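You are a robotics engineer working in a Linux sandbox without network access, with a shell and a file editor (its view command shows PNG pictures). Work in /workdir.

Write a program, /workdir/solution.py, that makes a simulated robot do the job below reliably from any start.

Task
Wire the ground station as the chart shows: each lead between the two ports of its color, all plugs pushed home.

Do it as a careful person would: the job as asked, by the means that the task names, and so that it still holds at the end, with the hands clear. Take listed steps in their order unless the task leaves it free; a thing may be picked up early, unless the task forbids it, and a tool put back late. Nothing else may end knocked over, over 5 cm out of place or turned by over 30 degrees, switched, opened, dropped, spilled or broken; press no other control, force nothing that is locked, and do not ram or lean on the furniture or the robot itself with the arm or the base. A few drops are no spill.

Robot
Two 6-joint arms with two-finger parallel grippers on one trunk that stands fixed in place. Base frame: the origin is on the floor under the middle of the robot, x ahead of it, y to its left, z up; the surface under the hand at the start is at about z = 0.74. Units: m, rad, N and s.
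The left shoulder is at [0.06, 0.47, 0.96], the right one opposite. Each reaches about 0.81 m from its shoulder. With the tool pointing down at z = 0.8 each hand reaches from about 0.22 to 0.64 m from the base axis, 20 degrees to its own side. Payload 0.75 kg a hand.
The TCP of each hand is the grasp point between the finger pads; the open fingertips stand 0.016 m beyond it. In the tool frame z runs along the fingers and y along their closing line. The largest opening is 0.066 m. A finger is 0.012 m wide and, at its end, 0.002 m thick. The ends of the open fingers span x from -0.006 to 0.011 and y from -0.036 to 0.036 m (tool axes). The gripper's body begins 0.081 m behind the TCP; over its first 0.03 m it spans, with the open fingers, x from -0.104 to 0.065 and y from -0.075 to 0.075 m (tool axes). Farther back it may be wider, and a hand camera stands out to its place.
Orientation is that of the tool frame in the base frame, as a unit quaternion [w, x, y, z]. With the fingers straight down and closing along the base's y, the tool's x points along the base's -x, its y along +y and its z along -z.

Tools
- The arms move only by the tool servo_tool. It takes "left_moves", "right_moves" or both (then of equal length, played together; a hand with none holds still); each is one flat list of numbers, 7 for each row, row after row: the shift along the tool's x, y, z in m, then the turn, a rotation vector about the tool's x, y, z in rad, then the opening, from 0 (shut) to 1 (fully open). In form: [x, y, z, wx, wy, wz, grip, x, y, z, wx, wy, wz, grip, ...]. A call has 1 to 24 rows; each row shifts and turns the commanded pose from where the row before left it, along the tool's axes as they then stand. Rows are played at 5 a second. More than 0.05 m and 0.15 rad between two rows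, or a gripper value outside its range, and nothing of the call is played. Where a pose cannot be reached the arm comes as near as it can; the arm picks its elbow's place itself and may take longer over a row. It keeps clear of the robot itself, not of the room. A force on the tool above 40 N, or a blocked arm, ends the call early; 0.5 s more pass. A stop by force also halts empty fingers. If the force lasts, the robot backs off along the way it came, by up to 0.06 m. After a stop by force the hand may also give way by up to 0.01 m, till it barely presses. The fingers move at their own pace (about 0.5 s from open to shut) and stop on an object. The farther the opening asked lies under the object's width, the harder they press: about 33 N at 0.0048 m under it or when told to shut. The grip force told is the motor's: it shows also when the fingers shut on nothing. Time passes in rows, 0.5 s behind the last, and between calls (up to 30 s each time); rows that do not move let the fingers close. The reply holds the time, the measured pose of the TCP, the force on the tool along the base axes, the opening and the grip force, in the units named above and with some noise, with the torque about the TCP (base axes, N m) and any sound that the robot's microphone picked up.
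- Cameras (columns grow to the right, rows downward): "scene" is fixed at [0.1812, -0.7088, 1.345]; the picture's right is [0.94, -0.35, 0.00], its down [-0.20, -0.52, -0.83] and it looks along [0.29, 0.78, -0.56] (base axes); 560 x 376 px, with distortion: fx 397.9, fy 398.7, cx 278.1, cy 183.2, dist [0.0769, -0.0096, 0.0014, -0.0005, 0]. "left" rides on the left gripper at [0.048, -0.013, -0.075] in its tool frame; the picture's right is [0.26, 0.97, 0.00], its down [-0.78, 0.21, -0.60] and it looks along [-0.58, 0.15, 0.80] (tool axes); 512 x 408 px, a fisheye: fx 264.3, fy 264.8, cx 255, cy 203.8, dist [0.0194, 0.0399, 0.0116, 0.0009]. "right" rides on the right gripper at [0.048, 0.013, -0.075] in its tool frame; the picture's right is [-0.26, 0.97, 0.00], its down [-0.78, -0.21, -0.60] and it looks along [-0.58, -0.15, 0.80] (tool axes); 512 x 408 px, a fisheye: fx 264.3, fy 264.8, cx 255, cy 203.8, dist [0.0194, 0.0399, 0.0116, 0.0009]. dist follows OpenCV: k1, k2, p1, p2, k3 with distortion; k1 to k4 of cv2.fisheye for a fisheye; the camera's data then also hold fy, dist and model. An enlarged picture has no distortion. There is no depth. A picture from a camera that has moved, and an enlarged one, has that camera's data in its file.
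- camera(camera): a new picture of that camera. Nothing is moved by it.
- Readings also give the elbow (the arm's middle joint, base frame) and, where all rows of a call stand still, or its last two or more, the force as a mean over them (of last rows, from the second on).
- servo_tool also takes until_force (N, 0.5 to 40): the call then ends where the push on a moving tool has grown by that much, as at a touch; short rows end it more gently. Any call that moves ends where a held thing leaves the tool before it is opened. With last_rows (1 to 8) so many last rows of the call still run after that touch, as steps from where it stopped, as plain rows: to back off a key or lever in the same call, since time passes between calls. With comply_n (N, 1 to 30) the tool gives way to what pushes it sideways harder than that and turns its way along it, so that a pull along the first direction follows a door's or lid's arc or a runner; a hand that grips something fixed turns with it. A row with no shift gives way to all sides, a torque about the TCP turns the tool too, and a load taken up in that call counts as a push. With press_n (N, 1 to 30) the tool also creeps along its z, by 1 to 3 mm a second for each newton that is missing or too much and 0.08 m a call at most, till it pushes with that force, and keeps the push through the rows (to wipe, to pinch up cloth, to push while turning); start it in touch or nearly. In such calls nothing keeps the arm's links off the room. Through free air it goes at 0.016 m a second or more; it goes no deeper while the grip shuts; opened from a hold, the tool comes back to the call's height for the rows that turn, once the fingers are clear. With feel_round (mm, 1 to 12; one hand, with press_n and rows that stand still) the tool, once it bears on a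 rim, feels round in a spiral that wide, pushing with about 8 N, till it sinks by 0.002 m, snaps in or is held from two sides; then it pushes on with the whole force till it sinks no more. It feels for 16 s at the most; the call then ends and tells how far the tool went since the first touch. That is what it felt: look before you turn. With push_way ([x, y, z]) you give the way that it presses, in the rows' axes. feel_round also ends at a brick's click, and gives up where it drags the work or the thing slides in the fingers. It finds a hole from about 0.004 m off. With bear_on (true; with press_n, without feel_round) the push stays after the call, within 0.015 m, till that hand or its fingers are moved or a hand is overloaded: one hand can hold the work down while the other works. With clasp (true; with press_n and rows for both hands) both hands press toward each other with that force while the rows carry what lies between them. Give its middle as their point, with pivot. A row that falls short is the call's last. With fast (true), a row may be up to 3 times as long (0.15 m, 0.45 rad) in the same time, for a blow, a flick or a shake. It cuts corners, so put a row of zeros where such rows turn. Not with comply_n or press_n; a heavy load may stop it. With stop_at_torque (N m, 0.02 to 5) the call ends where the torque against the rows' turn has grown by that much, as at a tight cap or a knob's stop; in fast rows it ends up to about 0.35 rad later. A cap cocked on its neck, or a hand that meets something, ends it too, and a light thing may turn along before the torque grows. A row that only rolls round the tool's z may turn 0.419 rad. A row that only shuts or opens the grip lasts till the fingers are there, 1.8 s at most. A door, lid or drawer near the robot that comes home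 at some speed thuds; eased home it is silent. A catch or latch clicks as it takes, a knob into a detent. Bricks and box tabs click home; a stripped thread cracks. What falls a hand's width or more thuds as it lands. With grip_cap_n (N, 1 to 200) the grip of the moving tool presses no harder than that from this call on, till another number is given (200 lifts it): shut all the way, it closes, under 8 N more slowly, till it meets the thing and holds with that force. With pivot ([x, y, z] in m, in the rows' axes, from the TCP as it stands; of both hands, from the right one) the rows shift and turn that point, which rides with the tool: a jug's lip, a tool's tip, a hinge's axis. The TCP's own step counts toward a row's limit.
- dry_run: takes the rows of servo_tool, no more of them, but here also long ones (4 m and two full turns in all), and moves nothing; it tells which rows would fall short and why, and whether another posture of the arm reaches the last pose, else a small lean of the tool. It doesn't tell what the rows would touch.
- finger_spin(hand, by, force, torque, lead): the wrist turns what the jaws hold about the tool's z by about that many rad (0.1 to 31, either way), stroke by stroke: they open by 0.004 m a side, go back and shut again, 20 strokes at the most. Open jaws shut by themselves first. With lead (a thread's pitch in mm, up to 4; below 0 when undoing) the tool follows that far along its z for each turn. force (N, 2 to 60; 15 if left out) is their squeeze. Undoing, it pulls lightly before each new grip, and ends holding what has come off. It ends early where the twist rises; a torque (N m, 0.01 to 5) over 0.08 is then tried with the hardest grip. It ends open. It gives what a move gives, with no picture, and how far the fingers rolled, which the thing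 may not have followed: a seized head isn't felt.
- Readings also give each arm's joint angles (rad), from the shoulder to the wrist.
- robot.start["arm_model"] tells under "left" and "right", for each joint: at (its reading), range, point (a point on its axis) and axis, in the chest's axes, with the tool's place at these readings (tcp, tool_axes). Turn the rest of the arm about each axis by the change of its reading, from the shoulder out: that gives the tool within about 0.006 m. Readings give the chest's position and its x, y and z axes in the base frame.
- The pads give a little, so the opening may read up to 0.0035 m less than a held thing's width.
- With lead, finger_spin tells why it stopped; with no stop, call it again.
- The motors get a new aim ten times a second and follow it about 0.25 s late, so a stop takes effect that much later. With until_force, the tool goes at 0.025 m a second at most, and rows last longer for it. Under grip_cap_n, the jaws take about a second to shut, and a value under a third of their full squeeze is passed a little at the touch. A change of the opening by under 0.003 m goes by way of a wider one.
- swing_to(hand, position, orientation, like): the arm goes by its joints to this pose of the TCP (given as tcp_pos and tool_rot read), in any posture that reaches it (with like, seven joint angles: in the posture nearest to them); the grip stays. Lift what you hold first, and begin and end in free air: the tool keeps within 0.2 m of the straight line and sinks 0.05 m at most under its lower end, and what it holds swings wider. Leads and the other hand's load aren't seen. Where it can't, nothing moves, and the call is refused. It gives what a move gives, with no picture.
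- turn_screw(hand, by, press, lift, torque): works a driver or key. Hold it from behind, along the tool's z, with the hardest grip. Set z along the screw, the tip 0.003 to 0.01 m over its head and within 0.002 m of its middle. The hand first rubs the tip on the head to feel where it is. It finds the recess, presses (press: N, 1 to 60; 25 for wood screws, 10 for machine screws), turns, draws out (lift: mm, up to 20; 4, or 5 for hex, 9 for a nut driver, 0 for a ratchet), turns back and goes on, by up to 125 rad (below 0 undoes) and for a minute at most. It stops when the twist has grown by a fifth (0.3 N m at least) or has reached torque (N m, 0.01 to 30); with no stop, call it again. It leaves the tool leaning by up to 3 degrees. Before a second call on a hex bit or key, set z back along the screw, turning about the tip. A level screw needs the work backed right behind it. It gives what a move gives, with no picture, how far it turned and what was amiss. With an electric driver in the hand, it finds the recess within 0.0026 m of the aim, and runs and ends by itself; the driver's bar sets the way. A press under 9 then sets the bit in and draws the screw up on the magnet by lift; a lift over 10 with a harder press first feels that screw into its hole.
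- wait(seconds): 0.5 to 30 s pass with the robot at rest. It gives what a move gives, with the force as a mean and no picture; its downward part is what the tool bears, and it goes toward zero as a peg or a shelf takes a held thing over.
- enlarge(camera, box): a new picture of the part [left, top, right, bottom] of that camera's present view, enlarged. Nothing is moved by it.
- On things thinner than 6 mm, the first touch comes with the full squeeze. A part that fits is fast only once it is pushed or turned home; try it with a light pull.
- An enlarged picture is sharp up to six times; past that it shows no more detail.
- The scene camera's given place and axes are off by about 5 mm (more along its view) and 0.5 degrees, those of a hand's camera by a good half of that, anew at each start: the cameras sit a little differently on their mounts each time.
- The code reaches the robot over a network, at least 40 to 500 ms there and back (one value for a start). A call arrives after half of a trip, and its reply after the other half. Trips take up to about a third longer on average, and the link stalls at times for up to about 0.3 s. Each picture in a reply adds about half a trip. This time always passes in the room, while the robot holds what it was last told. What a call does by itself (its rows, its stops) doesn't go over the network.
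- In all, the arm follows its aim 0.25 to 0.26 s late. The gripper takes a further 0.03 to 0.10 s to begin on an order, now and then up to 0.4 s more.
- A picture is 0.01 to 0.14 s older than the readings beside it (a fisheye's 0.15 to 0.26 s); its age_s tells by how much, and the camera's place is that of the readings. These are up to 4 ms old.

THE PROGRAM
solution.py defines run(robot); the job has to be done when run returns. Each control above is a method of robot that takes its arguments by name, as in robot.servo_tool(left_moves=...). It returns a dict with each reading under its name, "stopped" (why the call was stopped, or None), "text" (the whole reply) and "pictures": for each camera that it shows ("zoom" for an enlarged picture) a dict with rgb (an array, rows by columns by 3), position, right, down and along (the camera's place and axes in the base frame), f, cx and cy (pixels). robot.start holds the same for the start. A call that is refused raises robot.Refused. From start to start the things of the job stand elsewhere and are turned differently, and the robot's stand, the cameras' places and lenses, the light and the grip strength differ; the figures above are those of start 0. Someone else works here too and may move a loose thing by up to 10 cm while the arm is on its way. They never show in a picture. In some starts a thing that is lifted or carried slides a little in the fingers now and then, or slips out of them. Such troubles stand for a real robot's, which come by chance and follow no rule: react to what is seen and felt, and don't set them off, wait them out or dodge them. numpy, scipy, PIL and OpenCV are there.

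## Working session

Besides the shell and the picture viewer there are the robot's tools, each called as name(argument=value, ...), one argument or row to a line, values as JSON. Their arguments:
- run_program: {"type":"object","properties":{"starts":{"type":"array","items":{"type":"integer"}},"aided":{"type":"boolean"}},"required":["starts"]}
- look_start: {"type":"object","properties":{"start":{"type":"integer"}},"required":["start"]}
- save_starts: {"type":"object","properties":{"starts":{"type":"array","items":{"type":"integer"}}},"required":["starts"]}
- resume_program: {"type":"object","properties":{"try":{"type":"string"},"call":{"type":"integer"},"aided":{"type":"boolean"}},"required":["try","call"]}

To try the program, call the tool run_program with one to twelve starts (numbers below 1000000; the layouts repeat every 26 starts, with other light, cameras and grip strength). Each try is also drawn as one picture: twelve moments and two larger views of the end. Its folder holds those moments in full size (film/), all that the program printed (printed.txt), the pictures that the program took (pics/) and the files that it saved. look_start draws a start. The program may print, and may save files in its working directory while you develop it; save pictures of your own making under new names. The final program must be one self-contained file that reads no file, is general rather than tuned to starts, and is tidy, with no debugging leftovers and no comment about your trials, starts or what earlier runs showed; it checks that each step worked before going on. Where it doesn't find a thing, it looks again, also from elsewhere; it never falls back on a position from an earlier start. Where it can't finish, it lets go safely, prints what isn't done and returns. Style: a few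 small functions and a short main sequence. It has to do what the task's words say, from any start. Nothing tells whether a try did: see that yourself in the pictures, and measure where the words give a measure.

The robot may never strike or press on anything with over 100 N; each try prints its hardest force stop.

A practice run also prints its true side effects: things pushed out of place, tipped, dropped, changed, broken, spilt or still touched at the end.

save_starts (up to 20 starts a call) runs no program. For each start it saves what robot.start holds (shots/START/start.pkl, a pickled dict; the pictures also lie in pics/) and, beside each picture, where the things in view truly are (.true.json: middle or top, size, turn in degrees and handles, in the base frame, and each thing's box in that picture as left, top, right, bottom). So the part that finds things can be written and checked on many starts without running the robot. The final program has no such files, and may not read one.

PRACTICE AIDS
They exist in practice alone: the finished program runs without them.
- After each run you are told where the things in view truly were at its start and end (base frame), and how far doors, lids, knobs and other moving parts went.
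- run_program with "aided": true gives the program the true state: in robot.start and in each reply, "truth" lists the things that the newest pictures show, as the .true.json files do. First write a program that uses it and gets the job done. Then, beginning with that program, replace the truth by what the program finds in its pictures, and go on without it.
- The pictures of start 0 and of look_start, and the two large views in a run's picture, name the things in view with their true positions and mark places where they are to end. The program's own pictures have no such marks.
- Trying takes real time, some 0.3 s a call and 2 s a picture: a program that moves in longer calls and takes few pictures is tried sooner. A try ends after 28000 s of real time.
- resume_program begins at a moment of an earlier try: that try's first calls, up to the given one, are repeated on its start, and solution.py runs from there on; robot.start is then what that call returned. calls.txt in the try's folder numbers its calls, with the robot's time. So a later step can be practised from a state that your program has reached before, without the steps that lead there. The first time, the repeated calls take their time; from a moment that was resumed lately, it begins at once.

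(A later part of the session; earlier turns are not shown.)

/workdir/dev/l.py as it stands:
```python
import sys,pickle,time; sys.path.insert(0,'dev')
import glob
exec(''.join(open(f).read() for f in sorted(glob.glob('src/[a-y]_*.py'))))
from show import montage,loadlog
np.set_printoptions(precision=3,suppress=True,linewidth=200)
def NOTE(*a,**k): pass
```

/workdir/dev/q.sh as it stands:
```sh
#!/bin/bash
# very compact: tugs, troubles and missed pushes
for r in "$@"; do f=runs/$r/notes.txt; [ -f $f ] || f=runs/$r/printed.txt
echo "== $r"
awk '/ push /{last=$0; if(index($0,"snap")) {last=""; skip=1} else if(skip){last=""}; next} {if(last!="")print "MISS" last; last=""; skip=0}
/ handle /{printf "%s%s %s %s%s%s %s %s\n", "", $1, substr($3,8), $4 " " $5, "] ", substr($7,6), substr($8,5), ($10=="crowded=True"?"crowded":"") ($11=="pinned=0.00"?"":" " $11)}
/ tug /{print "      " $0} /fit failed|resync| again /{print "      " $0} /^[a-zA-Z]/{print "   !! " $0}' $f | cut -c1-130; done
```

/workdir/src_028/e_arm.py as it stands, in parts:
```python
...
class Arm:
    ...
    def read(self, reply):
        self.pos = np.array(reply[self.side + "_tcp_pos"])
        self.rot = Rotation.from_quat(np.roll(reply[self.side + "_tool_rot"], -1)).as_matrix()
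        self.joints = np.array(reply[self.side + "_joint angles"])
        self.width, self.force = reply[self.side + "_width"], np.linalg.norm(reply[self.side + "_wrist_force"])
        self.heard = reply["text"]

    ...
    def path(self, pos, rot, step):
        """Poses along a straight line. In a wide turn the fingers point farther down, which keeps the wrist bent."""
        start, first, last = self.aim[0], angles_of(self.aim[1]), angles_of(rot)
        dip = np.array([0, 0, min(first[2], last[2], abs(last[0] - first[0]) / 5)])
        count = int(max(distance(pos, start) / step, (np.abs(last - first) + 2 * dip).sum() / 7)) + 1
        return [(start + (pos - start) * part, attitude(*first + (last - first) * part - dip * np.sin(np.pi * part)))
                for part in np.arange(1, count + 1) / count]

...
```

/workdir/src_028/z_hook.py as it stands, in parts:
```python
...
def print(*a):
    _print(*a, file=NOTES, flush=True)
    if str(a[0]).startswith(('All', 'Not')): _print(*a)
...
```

View /workdir/v/g.png

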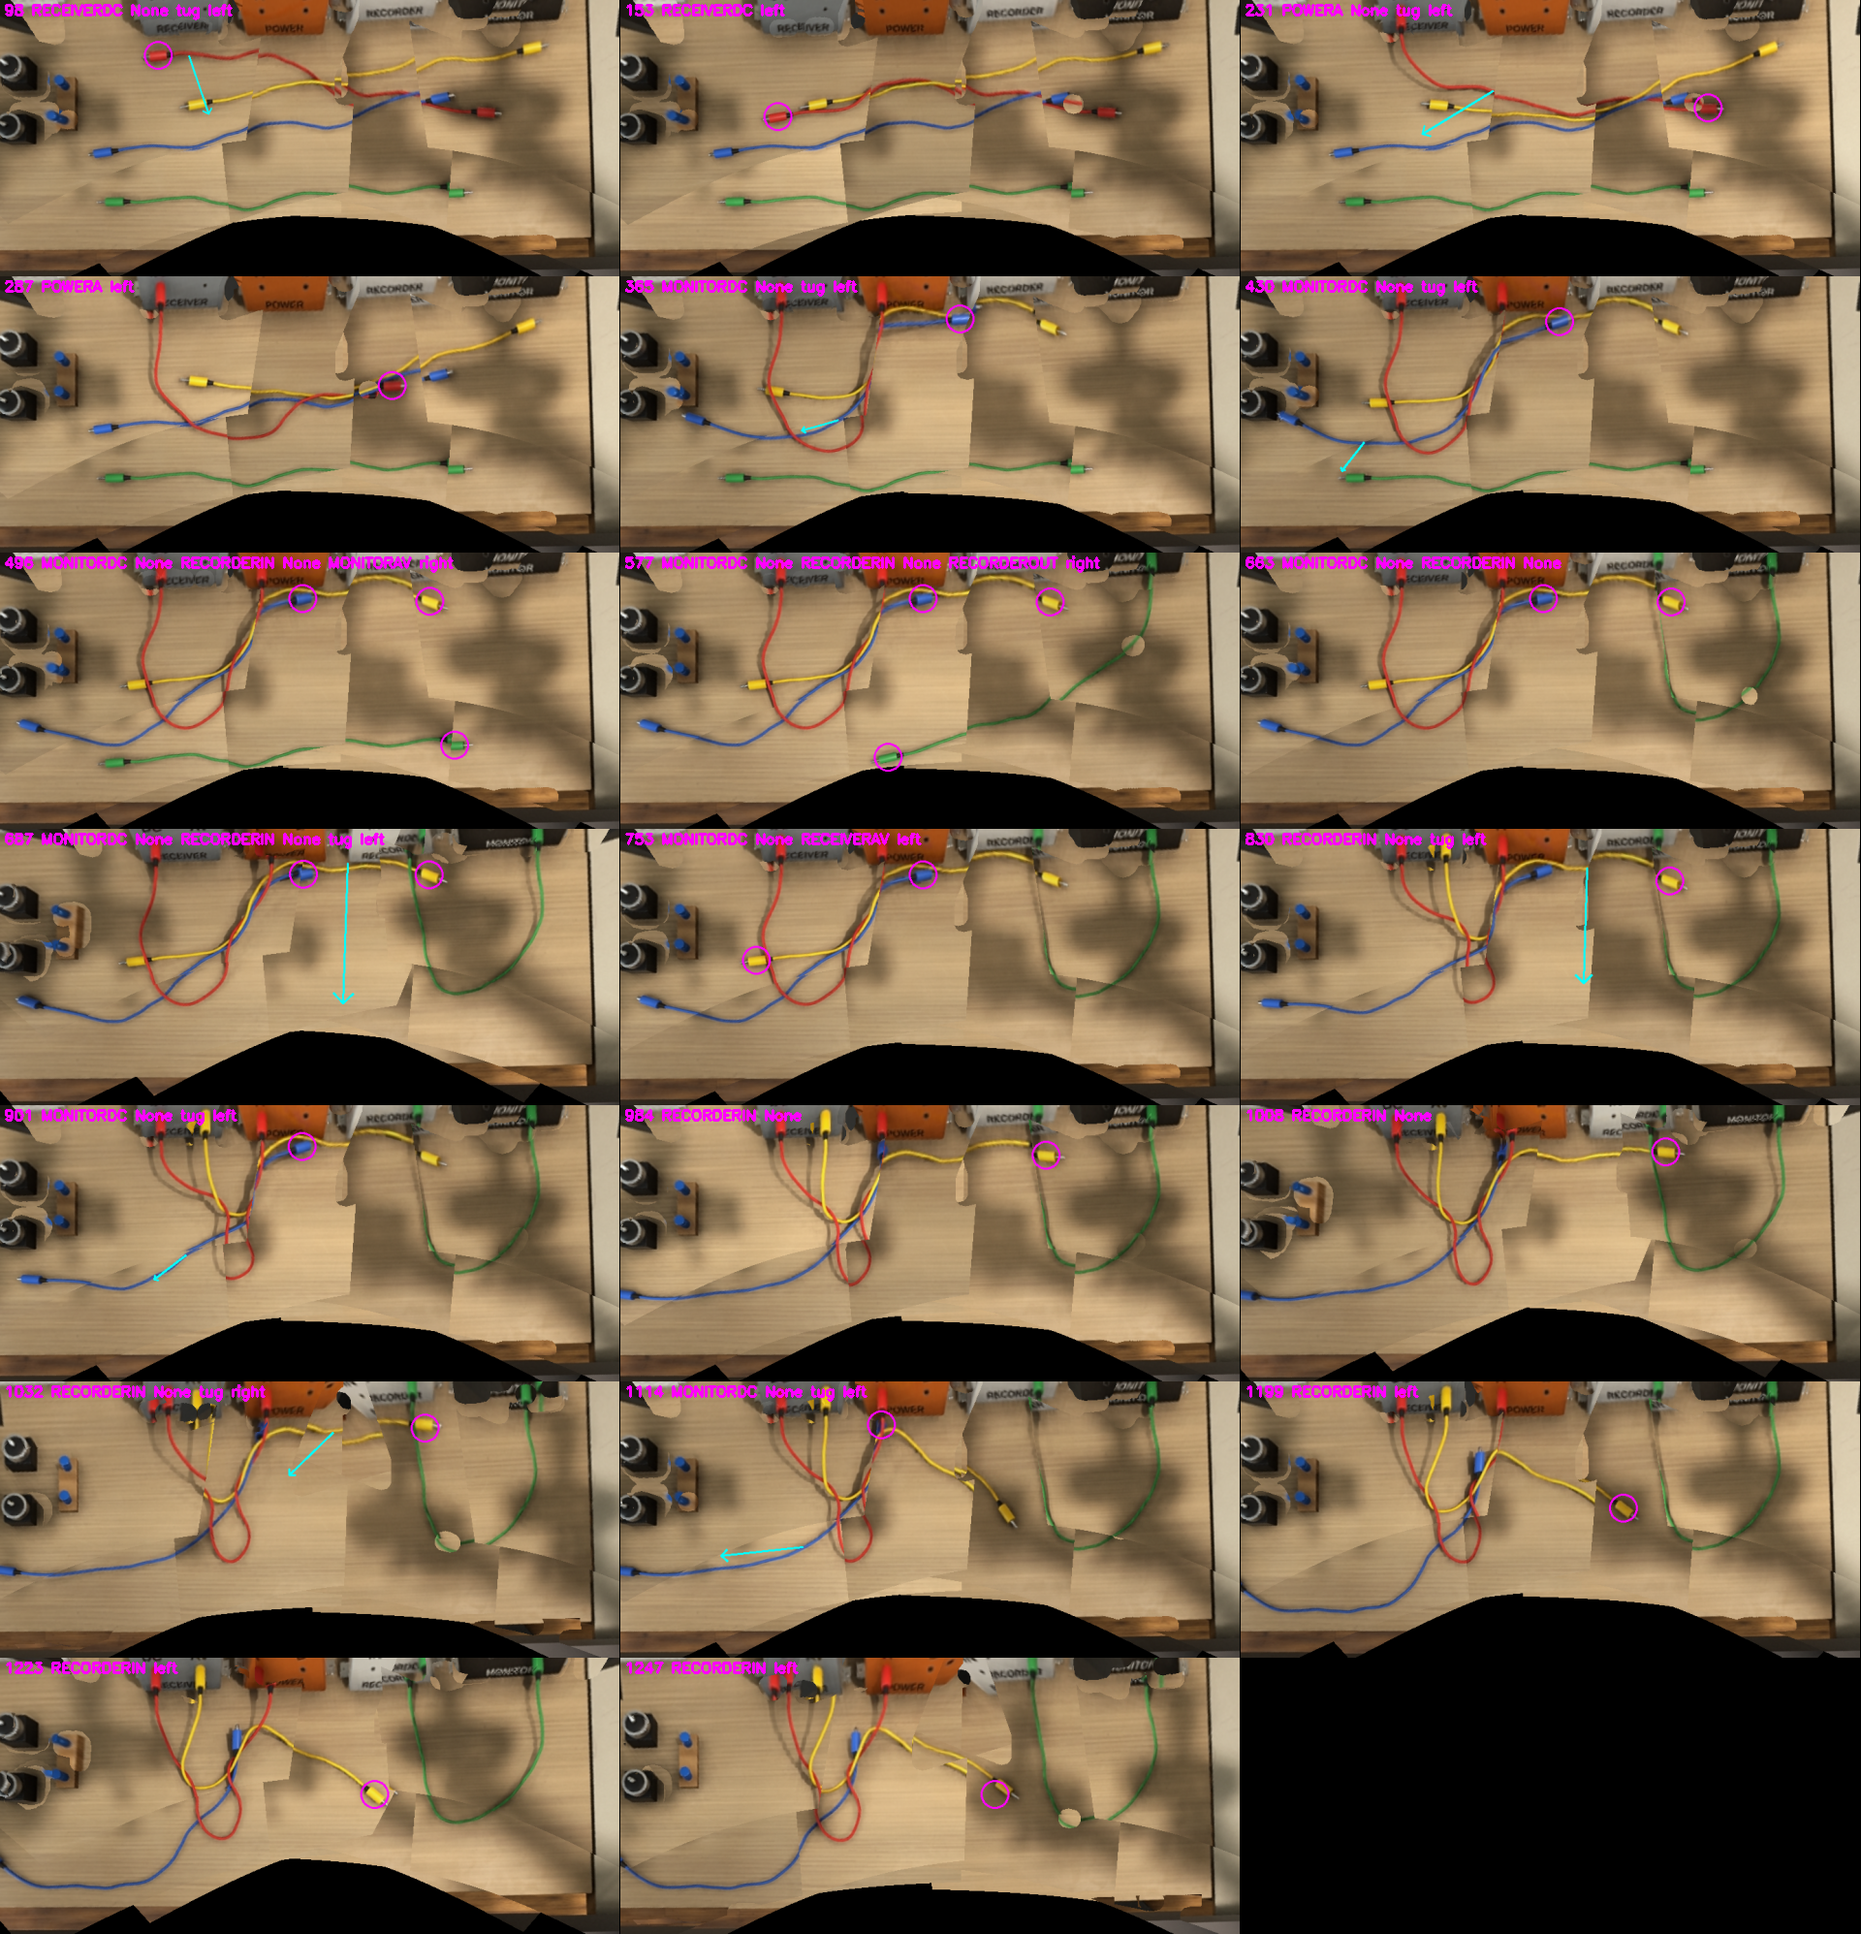

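```bash
cd /workdir && ls runs | awk -F_start '{print $1, $2, $2%26}' | awk '$3==7'; dev/q.sh 026_start111 027_start111 025_start111 2>/dev/null | head -90
```

```text
021 7 7
025 7 7
027 111 7
028 137 7
029 137 7
029 163 7
029 189 7
== 026_start111
== 027_start111
101 yellow at=[0.406 0.214] RECEIVERAV left 
178 yellow at=[0.466 -0.216] RECORDERIN right 
260 red at=[0.478 0.274] RECEIVERDC None 
       260 tug arm=left at=[0.468 0.161 0.746] angles=[65.5 0.0 30.0] end=[0.330 0.160 0.747] room=26.00
333 red at=[0.441 0.203] RECEIVERDC left crowded
       333 tug arm=right at=[0.356 -0.036 0.746] angles=[112.7 0.0 30.0] end=[0.390 -0.120 0.746] room=26.00
   !! the red lead did not lie to hand where it had been seen
389 red at=[0.440 0.203] RECEIVERDC left crowded
       389 tug arm=left at=[0.367 0.180 0.746] angles=[12.9 0.0 30.0] end=[0.330 0.120 0.746] room=16.00
   !! the red lead did not lie to hand where it had been seen
445 red at=[0.441 0.203] RECEIVERDC left 
       445 tug arm=left at=[0.344 0.169 0.746] angles=[39.6 0.0 30.0] end=[0.330 0.080 0.746] room=16.00
   !! the red lead did not lie to hand where it had been seen
501 red at=[0.440 0.203] RECEIVERDC left 
   !! the red lead did not lie to hand where it had been seen
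557 red at=[0.440 0.203] RECEIVERDC left 
   !! the red lead did not lie to hand where it had been seen
613 blue at=[0.416 -0.140] MONITORDC right 
698 blue at=[0.347 0.206] POWERB left 
774 red at=[0.453 0.221] RECEIVERDC None 
       774 tug arm=left at=[0.365 0.073 0.746] angles=[-100.3 0.0 30.0] end=[0.360 -0.040 0.747] room=26.00
852 red at=[0.397 0.131] RECEIVERDC left 
942 red at=[0.406 -0.160] POWERA None 
       942 tug arm=left at=[0.393 -0.112 0.746] angles=[-76.8 -0.0 30.0] end=[0.390 -0.040 0.747] room=26.00
1025 red at=[0.392 -0.094] POWERA left 
1103 green at=[0.273 -0.166] MONITORAV right 
1187 green at=[0.265 0.117] RECORDEROUT right 
   !! All eight plugs are home.
== 025_start111
```

```bash
cd /workdir && dev/q.sh 021_start7 025_start7 028_start137 | head -120; python3 dev/w1.py 027_start111 0 1300 3 640
```

```text
== 021_start7
101 yellow at=[0.489 -0.279] RECORDERIN None  
       101 tug arm=right at=[0.476 -0.234 0.746] angles=[-45.3 0.0 30.0] end=[0.380 -0.240 0.747]
158 yellow at=[0.505 -0.304] RECORDERIN None  
       158 tug arm=right at=[0.441 -0.281 0.746] angles=[-23.4 0.0 30.0] end=[0.340 -0.280 0.747]
211 red at=[0.477 0.273] RECEIVERDC None  
       211 tug arm=left at=[0.474 0.226 0.746] angles=[67.6 0.0 30.0] end=[0.380 0.240 0.747]
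265 red at=[0.402 0.280] RECEIVERDC left  
341 yellow at=[0.400 -0.322] RECORDERIN right  
427 red at=[0.398 -0.176] POWERA None  
       427 tug arm=left at=[0.417 0.166 0.746] angles=[-96.4 0.0 30.0] end=[0.420 0.360 0.747]
492 red at=[0.377 0.018] POWERA left crowded 
       492 tug arm=left at=[0.378 0.187 0.746] angles=[113.6 0.0 30.0] end=[0.420 0.280 0.747]
558 red at=[0.422 0.112] POWERA left  
642 yellow at=[0.428 -0.080] RECEIVERAV None  
       642 tug arm=right at=[0.378 -0.103 0.746] angles=[11.1 -0.0 30.0] end=[0.300 -0.040 0.746]
       689   fit failed q=0.50
       692   fit failed q=0.50
       695   fit failed q=0.50
723 yellow at=[0.464 -0.056] RECORDERIN right  
808 yellow at=[0.396 0.139] RECEIVERAV left crowded 
       808 tug arm=left at=[0.328 0.133 0.746] angles=[10.4 0.0 30.0] end=[0.340 -0.000 0.746]
       837 resync off=[2.8 -9.9 5.1]
       858 resync off=[3.7 9.5 0.0]
882 yellow at=[0.410 0.028] RECEIVERAV left  
969 blue at=[0.417 -0.134] MONITORDC right  
1056 blue at=[0.329 0.191] POWERB left crowded 
      1056 tug arm=left at=[0.366 -0.061 0.746] angles=[-75.9 0.0 30.0] end=[0.340 -0.120 0.746]
1139 blue at=[0.329 0.151] POWERB left  
1220 green at=[0.272 -0.165] MONITORAV right  
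      1280 resync off=[-9.3 -4.7 -3.7]
      1304 resync off=[7.7 3.6 5.5]
1304 green at=[0.263 0.114] RECORDEROUT right  
   !! All eight plugs are home.
== 025_start7
101 yellow at=[0.406 0.214] RECEIVERAV left 
184 red at=[0.477 0.273] RECEIVERDC None 
       184 tug arm=left at=[0.466 0.168 0.746] angles=[69.7 0.0 30.0] end=[0.360 0.120 0.747] room=26.00
245 red at=[0.454 0.188] RECEIVERDC None crowded
       245 tug arm=right at=[0.398 -0.177 0.746] angles=[89.2 0.0 30.0] end=[0.330 -0.240 0.746] room=26.00
305 red at=[0.448 0.183] RECEIVERDC left crowded
       305 tug arm=left at=[0.415 0.151 0.746] angles=[44.9 0.0 30.0] end=[0.330 0.160 0.746] room=26.00
366 red at=[0.390 0.181] RECEIVERDC left crowded
   !! the red plug is not in the fingers
429 yellow at=[0.427 -0.142] RECORDERIN right crowded
       429 tug arm=left at=[0.400 -0.097 0.746] angles=[-53.7 0.0 30.0] end=[0.390 -0.040 0.747] room=26.00
489 yellow at=[0.412 -0.086] RECORDERIN right 
574 blue at=[0.407 -0.154] MONITORDC right 
654 red at=[0.394 0.187] RECEIVERDC left crowded
   !! the red lead did not lie to hand where it had been seen
706 red at=[0.394 0.187] RECEIVERDC left crowded
       706 tug arm=right at=[0.335 -0.068 0.746] angles=[80.5 0.0 30.0] end=[0.330 -0.160 0.747] room=26.00
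778 red at=[0.360 0.124] RECEIVERDC left 
857 red at=[0.348 -0.167] POWERA None 
       857 tug arm=left at=[0.343 -0.120 0.746] angles=[-89.1 0.0 30.0] end=[0.330 -0.040 0.746] room=26.00
935 red at=[0.323 -0.088] POWERA left 
1015 blue at=[0.301 0.178] POWERB None 
      1015 tug arm=right at=[0.443 -0.071 0.746] angles=[82.7 0.0 30.0] end=[0.420 -0.200 0.746] room=26.00
1099 blue at=[0.354 0.102] POWERB left crowded
      1099 tug arm=right at=[0.439 -0.005 0.746] angles=[93.2 0.0 30.0] end=[0.300 -0.080 0.746] room=26.00
1187 blue at=[0.405 0.085] POWERB left crowded
      1187 tug arm=left at=[0.363 0.028 0.746] angles=[44.7 0.0 30.0] end=[0.300 -0.000 0.746] room=26.00
   !! the fingers missed the blue lead
1267 blue at=[0.405 0.086] POWERB left crowded
1350 green at=[0.273 -0.166] MONITORAV right 
1433 green at=[0.264 0.115] RECORDEROUT right 
   !! All eight plugs are home.
== 028_start137
101 yellow at=[0.406 0.215] RECEIVERAV left 
179 yellow at=[0.464 -0.216] RECORDERIN right 
261 red at=[0.478 0.273] RECEIVERDC None 
       261 tug arm=left at=[0.467 0.164 0.746] angles=[71.1 0.0 30.0] end=[0.330 0.160 0.747] room=26.00
332 red at=[0.442 0.203] RECEIVERDC left crowded
       332 tug arm=right at=[0.405 -0.176 0.746] angles=[91.8 0.0 30.0] end=[0.360 -0.240 0.746] room=26.00
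399 red at=[0.438 0.196] RECEIVERDC left crowded
       399 tug arm=left at=[0.412 0.158 0.746] angles=[51.8 0.0 30.0] end=[0.330 0.160 0.746] room=26.00
466 red at=[0.387 0.181] RECEIVERDC left 
   !! the red plug is not in the fingers
533 blue at=[0.379 -0.191] MONITORDC right 
557 red at=[0.393 0.181] RECEIVERDC left 
   !! the red plug sits badly in the fingers
633 red at=[0.389 0.180] RECEIVERDC left 
       633 tug arm=right at=[0.318 0.113 0.746] angles=[64.2 0.0 30.0] end=[0.390 -0.000 0.746] room=16.00
705 blue at=[0.383 -0.198] MONITORDC right 
793 blue at=[0.347 0.200] POWERB left 
870 red at=[0.400 0.150] RECEIVERDC left 
952 red at=[0.353 -0.156] POWERA None 
       952 tug arm=right at=[0.360 -0.034 0.746] angles=[90.3 0.0 30.0] end=[0.300 0.040 0.746] room=26.00
       988   fit failed q=0.50
       991   fit failed q=0.50
       994   fit failed q=0.50
1045 red at=[0.471 0.182] POWERA None crowded
      1045 tug arm=left at=[0.409 0.212 0.746] angles=[-7.4 0.0 30.0] end=[0.300 0.200 0.746] room=26.00
      1077   fit failed q=0.50
      1080   fit failed q=0.50
      1083   fit failed q=0.50
1134 red at=[0.366 0.182] POWERA left 
1214 red at=[0.355 -0.165] RECEIVERDC None  pinned=0.07
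1214 green at=[0.272 -0.167] MONITORAV right 
1298 green at=[0.267 0.105] RECORDEROUT right 
1382 red at=[0.355 -0.164] RECEIVERDC None  pinned=0.14
1406 red at=[0.360 -0.165] RECEIVERDC None  pinned=0.05
      1406 tug arm=right at=[0.374 -0.072 0.746] angles=[88.9 0.0 30.0] end=[0.300 -0.000 0.746] room=26.00
      1441   fit failed q=0.50
      1444   fit failed q=0.50
      1447   fit failed q=0.50
1513 red at=[0.331 -0.210] RECEIVERDC None  pinned=0.15
      1513 tug arm=left at=[0.371 0.052 0.746] angles=[-91.9 0.0 30.0] end=[0.420 0.240 0.746] room=26.00
      1544   fit failed q=0.50
      1547   fit failed q=0.50
      1550   fit failed q=0.50
1616 red at=[0.391 -0.052] RECEIVERDC left  pinned=0.09
   !! the left arm did not get through: stopped in row 13 (left hand): the force on the tool passed its limit at 42 N (the reading
      1652   fit failed q=0.50
      1655   fit failed q=0.50
      1658   fit failed q=0.50
      1673   fit failed q=0.50
      1676   fit failed q=0.50
      1679   fit failed q=0.50
      1697   fit failed q=0.50
```

View /workdir/v/g.png

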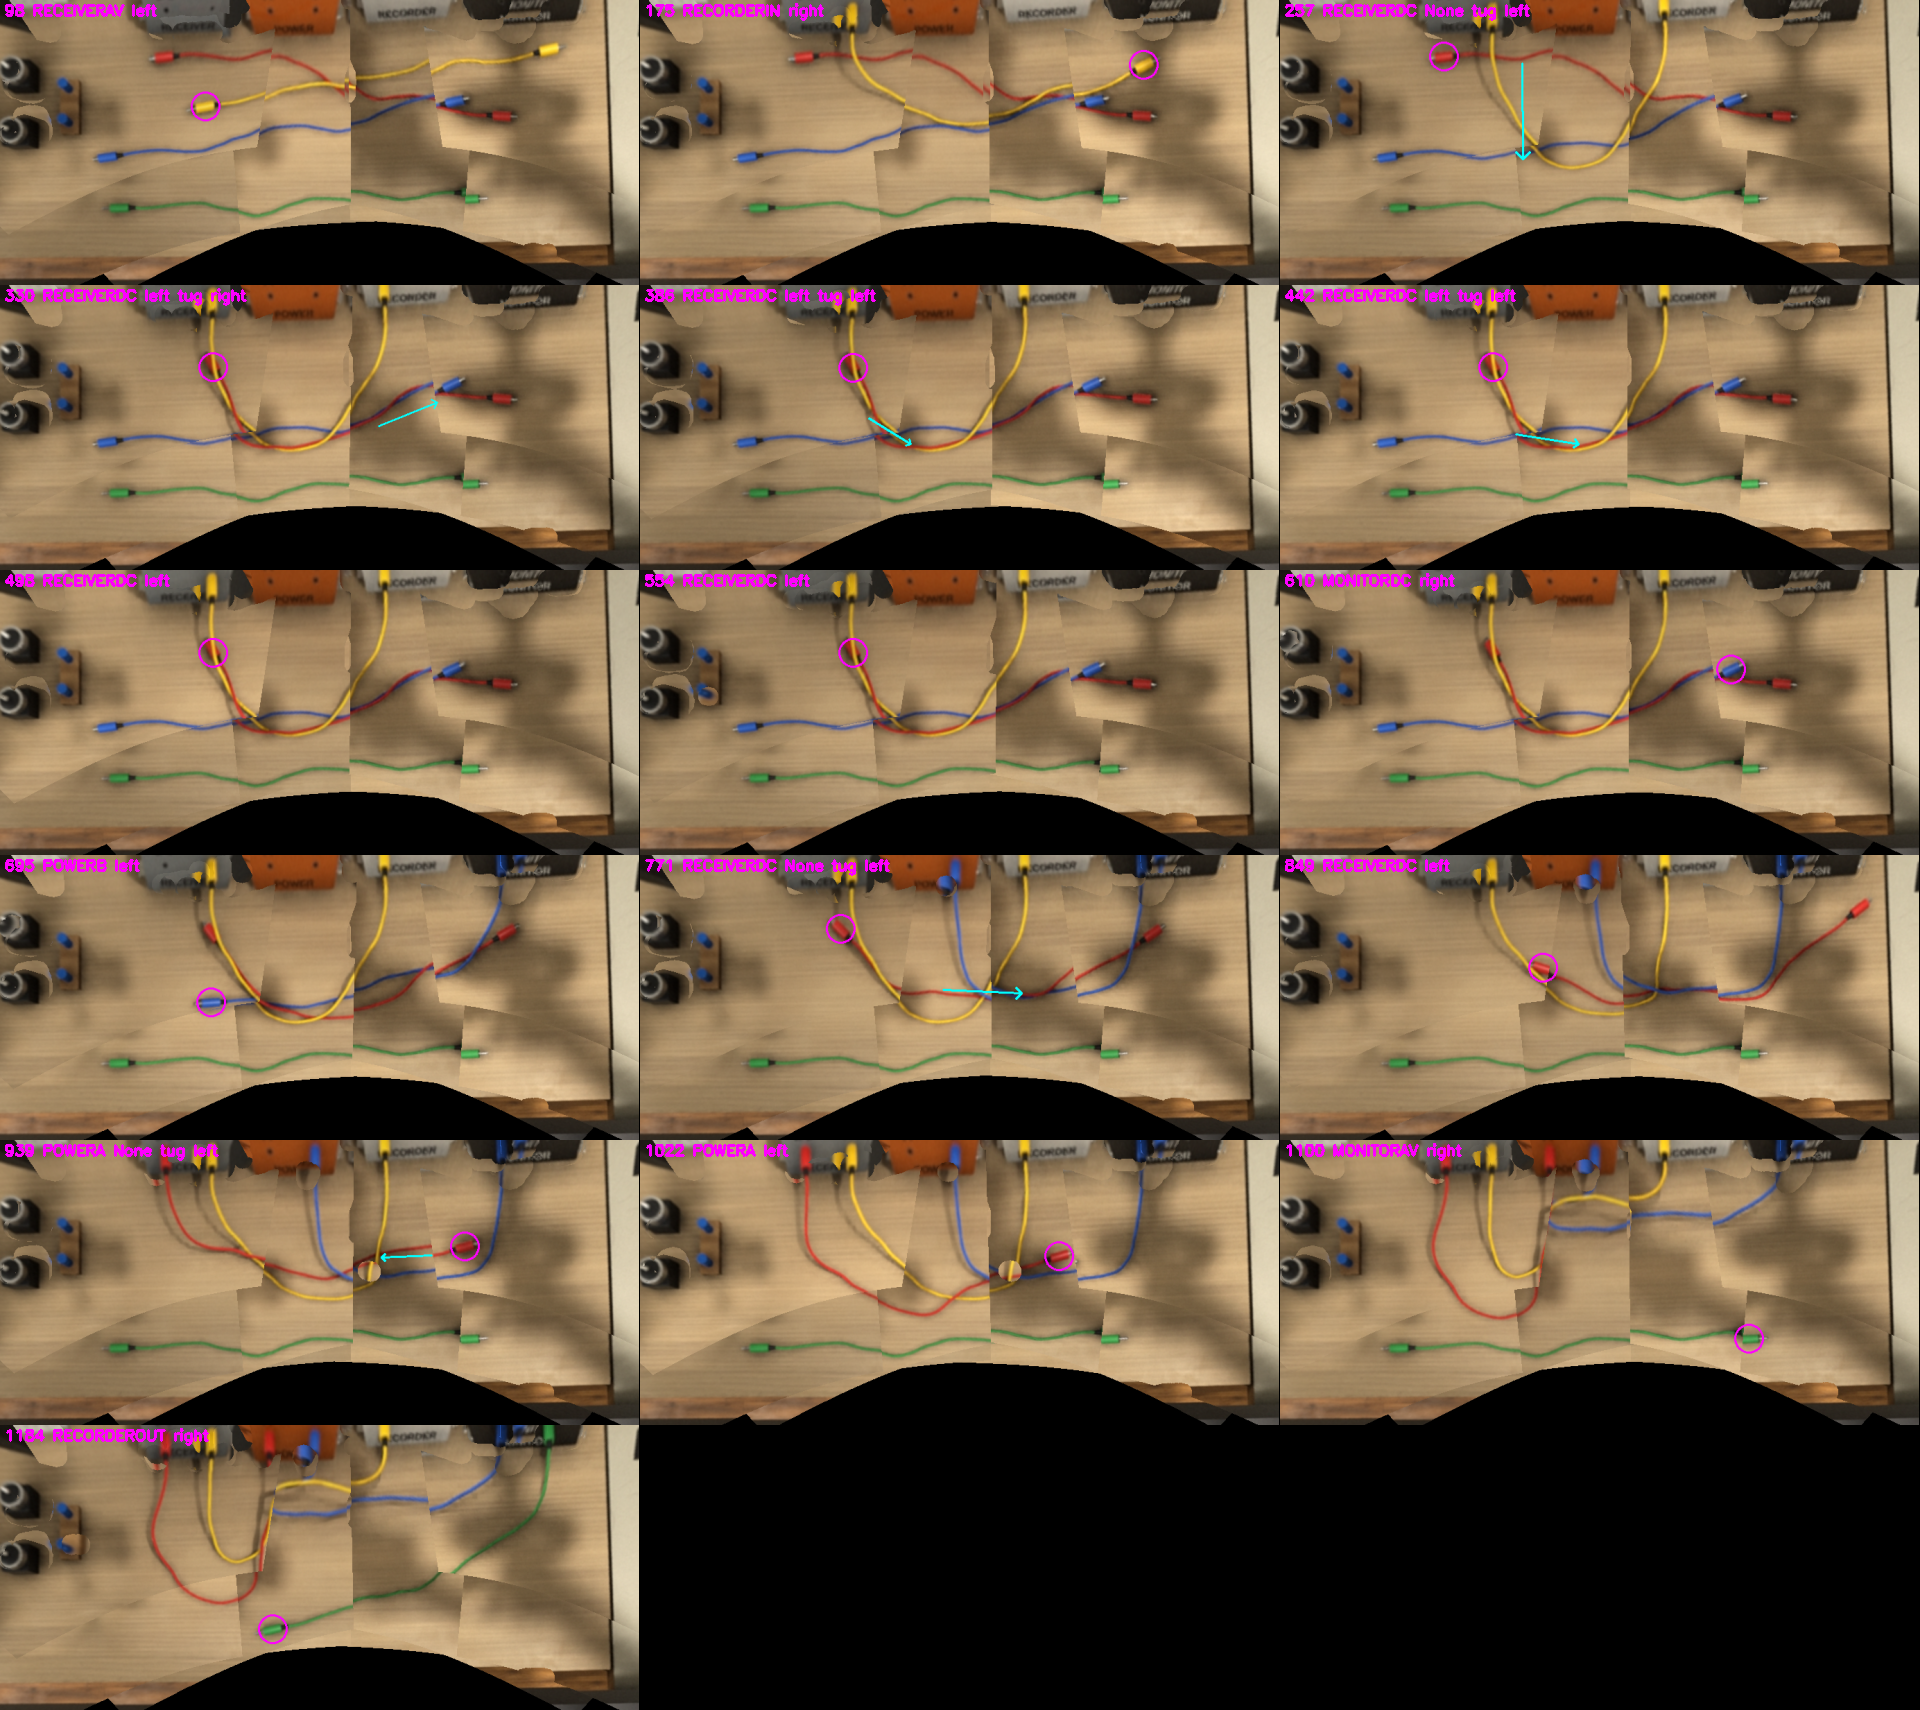

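```bash
cd /workdir && cat > dev/z4.py <<'E'
import glob,re,os,sys
rows=[]
for d in sorted(glob.glob('runs/0*_start*')):
    r,s=d[5:8],int(d.split('start')[1])
    if r<sys.argv[1] or not os.path.exists(d+'/notes.txt'): continue
    L=open(d+'/notes.txt').read().split('\n')
    seq=[];cur=None;tug=False
    for l in L:
        w=l.split()
        if len(w)>1 and w[1]=='handle': cur=w[2][7]; tug=False
        elif len(w)>1 and w[1]=='tug': seq.append(cur or '?'); tug=True
        elif len(w)>1 and w[1]=='shut' and not tug: seq.append((cur or '?').upper())
        elif l[:1].isalpha() and not l.startswith(('All','Not')): seq.append('!')
    rows.append((s%26,r,s,''.join(seq),'ok' if any(l.startswith('All') for l in L) else 'FAIL'))
for x in sorted(rows): print(*x)
E
python3 dev/z4.py 024; cat dev/y2.py
```

```text
0 024 26 rRyY!!!!YRBBGG ok
0 027 104 rR!!yyYYrRBBGG ok
0 028 130 rR!!yy!y!y!YYr!BBRGG ok
0 029 156 rR!!yy!y!y!YYrRBBGG ok
1 027 105 YYRRBBgGG ok
2 027 106 RrRYYBBGG ok
3 027 107 YyYRRBBGgG ok
4 027 108 RrRYYBB!bBGG ok
5 024 31 yr!r!rRRYyYBBGG ok
5 027 109 yYRrRYBBGG ok
6 027 110 yYrrrYRrR!RBBGG ok
6 028 136 yYrrYRRBBGG ok
6 029 162 yrY!Ry!Ry!BBYYGG ok
7 025 7 YrrrR!yYB!rRrRbbb!BGG ok
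7 027 111 YYrr!r!r!!!BBrRrRGG ok
7 028 137 YYrrrR!R!rBBRrrRGGrrR!bbBBrrR! FAIL
7 029 137 rRrRbbyyyY!byybY!YBbGGB ok
7 029 163 rRrRbbb!b!y!b!b!Bb!b!Yy!y!by!y!yYbb!!!B FAIL
7 029 189 rRrRbbGGy!Yy!bybYbbbbb!b!b!b!b!b!!!!b!!! FAIL
8 024 34 YYRBBRgGG ok
8 027 112 YYRRBBGG ok
9 024 35 yYrrYRrRBGBG ok
9 025 9 yYRrRYBGBG ok
9 027 113 yYYRrRBBGG ok
10 024 62 r!rRBYRYBgGG ok
10 025 10 rYYrRBbBrrrR!RgGG ok
10 026 36 rRRBBYyYgGG ok
11 025 37 !Y!yYRbBRGbbbBG ok
11 026 63 !Y!yYRrrRBBGG ok
12 024 38 rRYBYB!!rRGG ok
12 025 38 RrR!BrBy!Y!Y!yyYGrryYrgGR ok
12 026 38 RrR!rRBB!bb!y!yBYyYGgG ok
12 026 64 RrRBByyYyYGG ok
12 028 142 RrRBB!bbbByyyYGGyY ok
12 029 168 RrRBByYyYGgG ok
13 024 39 YBYrRBGRG ok
13 027 117 YYBBRrRGG ok
14 027 118 BbBRYyYRGGb!B!bB ok
14 028 118 BbBRYyYRGG ok
14 028 144 BbB!bBR!Y!Y!R!yY!Y!yY!Y!yrR!R!rR!R!rY!Y!G FAIL
14 029 144 BbBRRYyYGG ok
14 029 170 BRbBRYyYGG ok
15 028 119 YYRRBBgGgG ok
16 028 120 YYRRBBgggGG ok
17 028 121 rRrRBByYYGG ok
18 025 18 RYyBybByYrrRgGG ok
18 026 44 RRBbBYyYgGgG ok
18 029 174 RRYYBbBgGgG ok
19 024 45 r!!!!!!!!!!!!!!!!!!!!!!!!!!!!!!!!!!!!!!!!!!!!!!!!!!!!!!!!!!!!!!!!!!!!!!!!!!!!!!!rrRRYGBYBgg!G ok
19 025 45 RrRYYGBBgG ok
19 026 71 RrRYYGGBB ok
20 028 124 rRRyYYBBGG ok
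21 028 125 y!YYRrRBBGG ok
22 024 48 rRYR!RyBy!YG!r!r!r!GBrGR ok
22 024 74 rRYRByGg!g!g!g!GYBr!r!r!r!r! FAIL
22 025 48 rRYYRBGBgg!!!gG ok
22 025 74 rRyyyYYBRGBgG ok
22 026 100 RRYYBBGgggG ok
22 028 152 RRYYBBGgggG ok
22 029 178 B!B!yr!!yRrRyYy!!y!!y!G!G! FAIL
23 024 49 y!!yYBYBRRgg!!g!g FAIL
23 025 49 Y!Byyy!y!y!y!y!y!YbyB!!y!R!RgG!yY!g FAIL
23 026 49 YYBBRRgGgG ok
23 026 75 YYBBRRgGgG ok
23 029 179 YYBBRRgGgG ok
24 025 50 yYYRrRbBBGG ok
24 026 76 !!YyYRrRBBGG ok
25 024 25 YBr!rRYBrrrRgGG ok
25 025 25 YBRYgGgGr!r!r!r! FAIL
25 026 25 YYBBRrRgGG ok
25 026 51 YYBBRrRgGG ok
25 029 181 YYB!RrRBBg!gGgG ok
# replay: what would the new planner do at each logged round
exec(open('dev/u6.py').read().split("def work")[0])
def work(run):
    out=[run]
    for call,l,D,ports,arms in replay(run):
        import time; t=time.time()
        s=best_step(loose_plugs(D,ports),D,ports,False)
        w=l.split()
        out.append(f"  {call} old {w[2][7:]} {w[6][5:]} | "+('none' if not s else f"{s.port.box}{s.port.label} {s.arm.side} {s.spot.centre[:2].round(3)}"+('' if s.end is None else f" DRAG h={angles_of(s.rot)[0]:.0f} room={s.spot.room} -> {s.end[:2].round(2)}"))+f" {time.time()-t:.1f}s")
    return out
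if __name__=='__main__':
    with Pool(2) as p:
        for o in p.imap(work,sys.argv[1:]): print('\n'.join(o))
```

```bash
cd /workdir && python3 dev/w1.py 029_start189 1300 2700 4 480; sed -n '1,3p' runs/029_start189/calls.txt | cut -c1-300; grep -n -i "reach" runs/029_start1*/calls.txt | cut -c1-260 | head -40
```

```text
1 1.4 s servo_tool
2 2.4 s servo_tool
3 2.6 s camera
```

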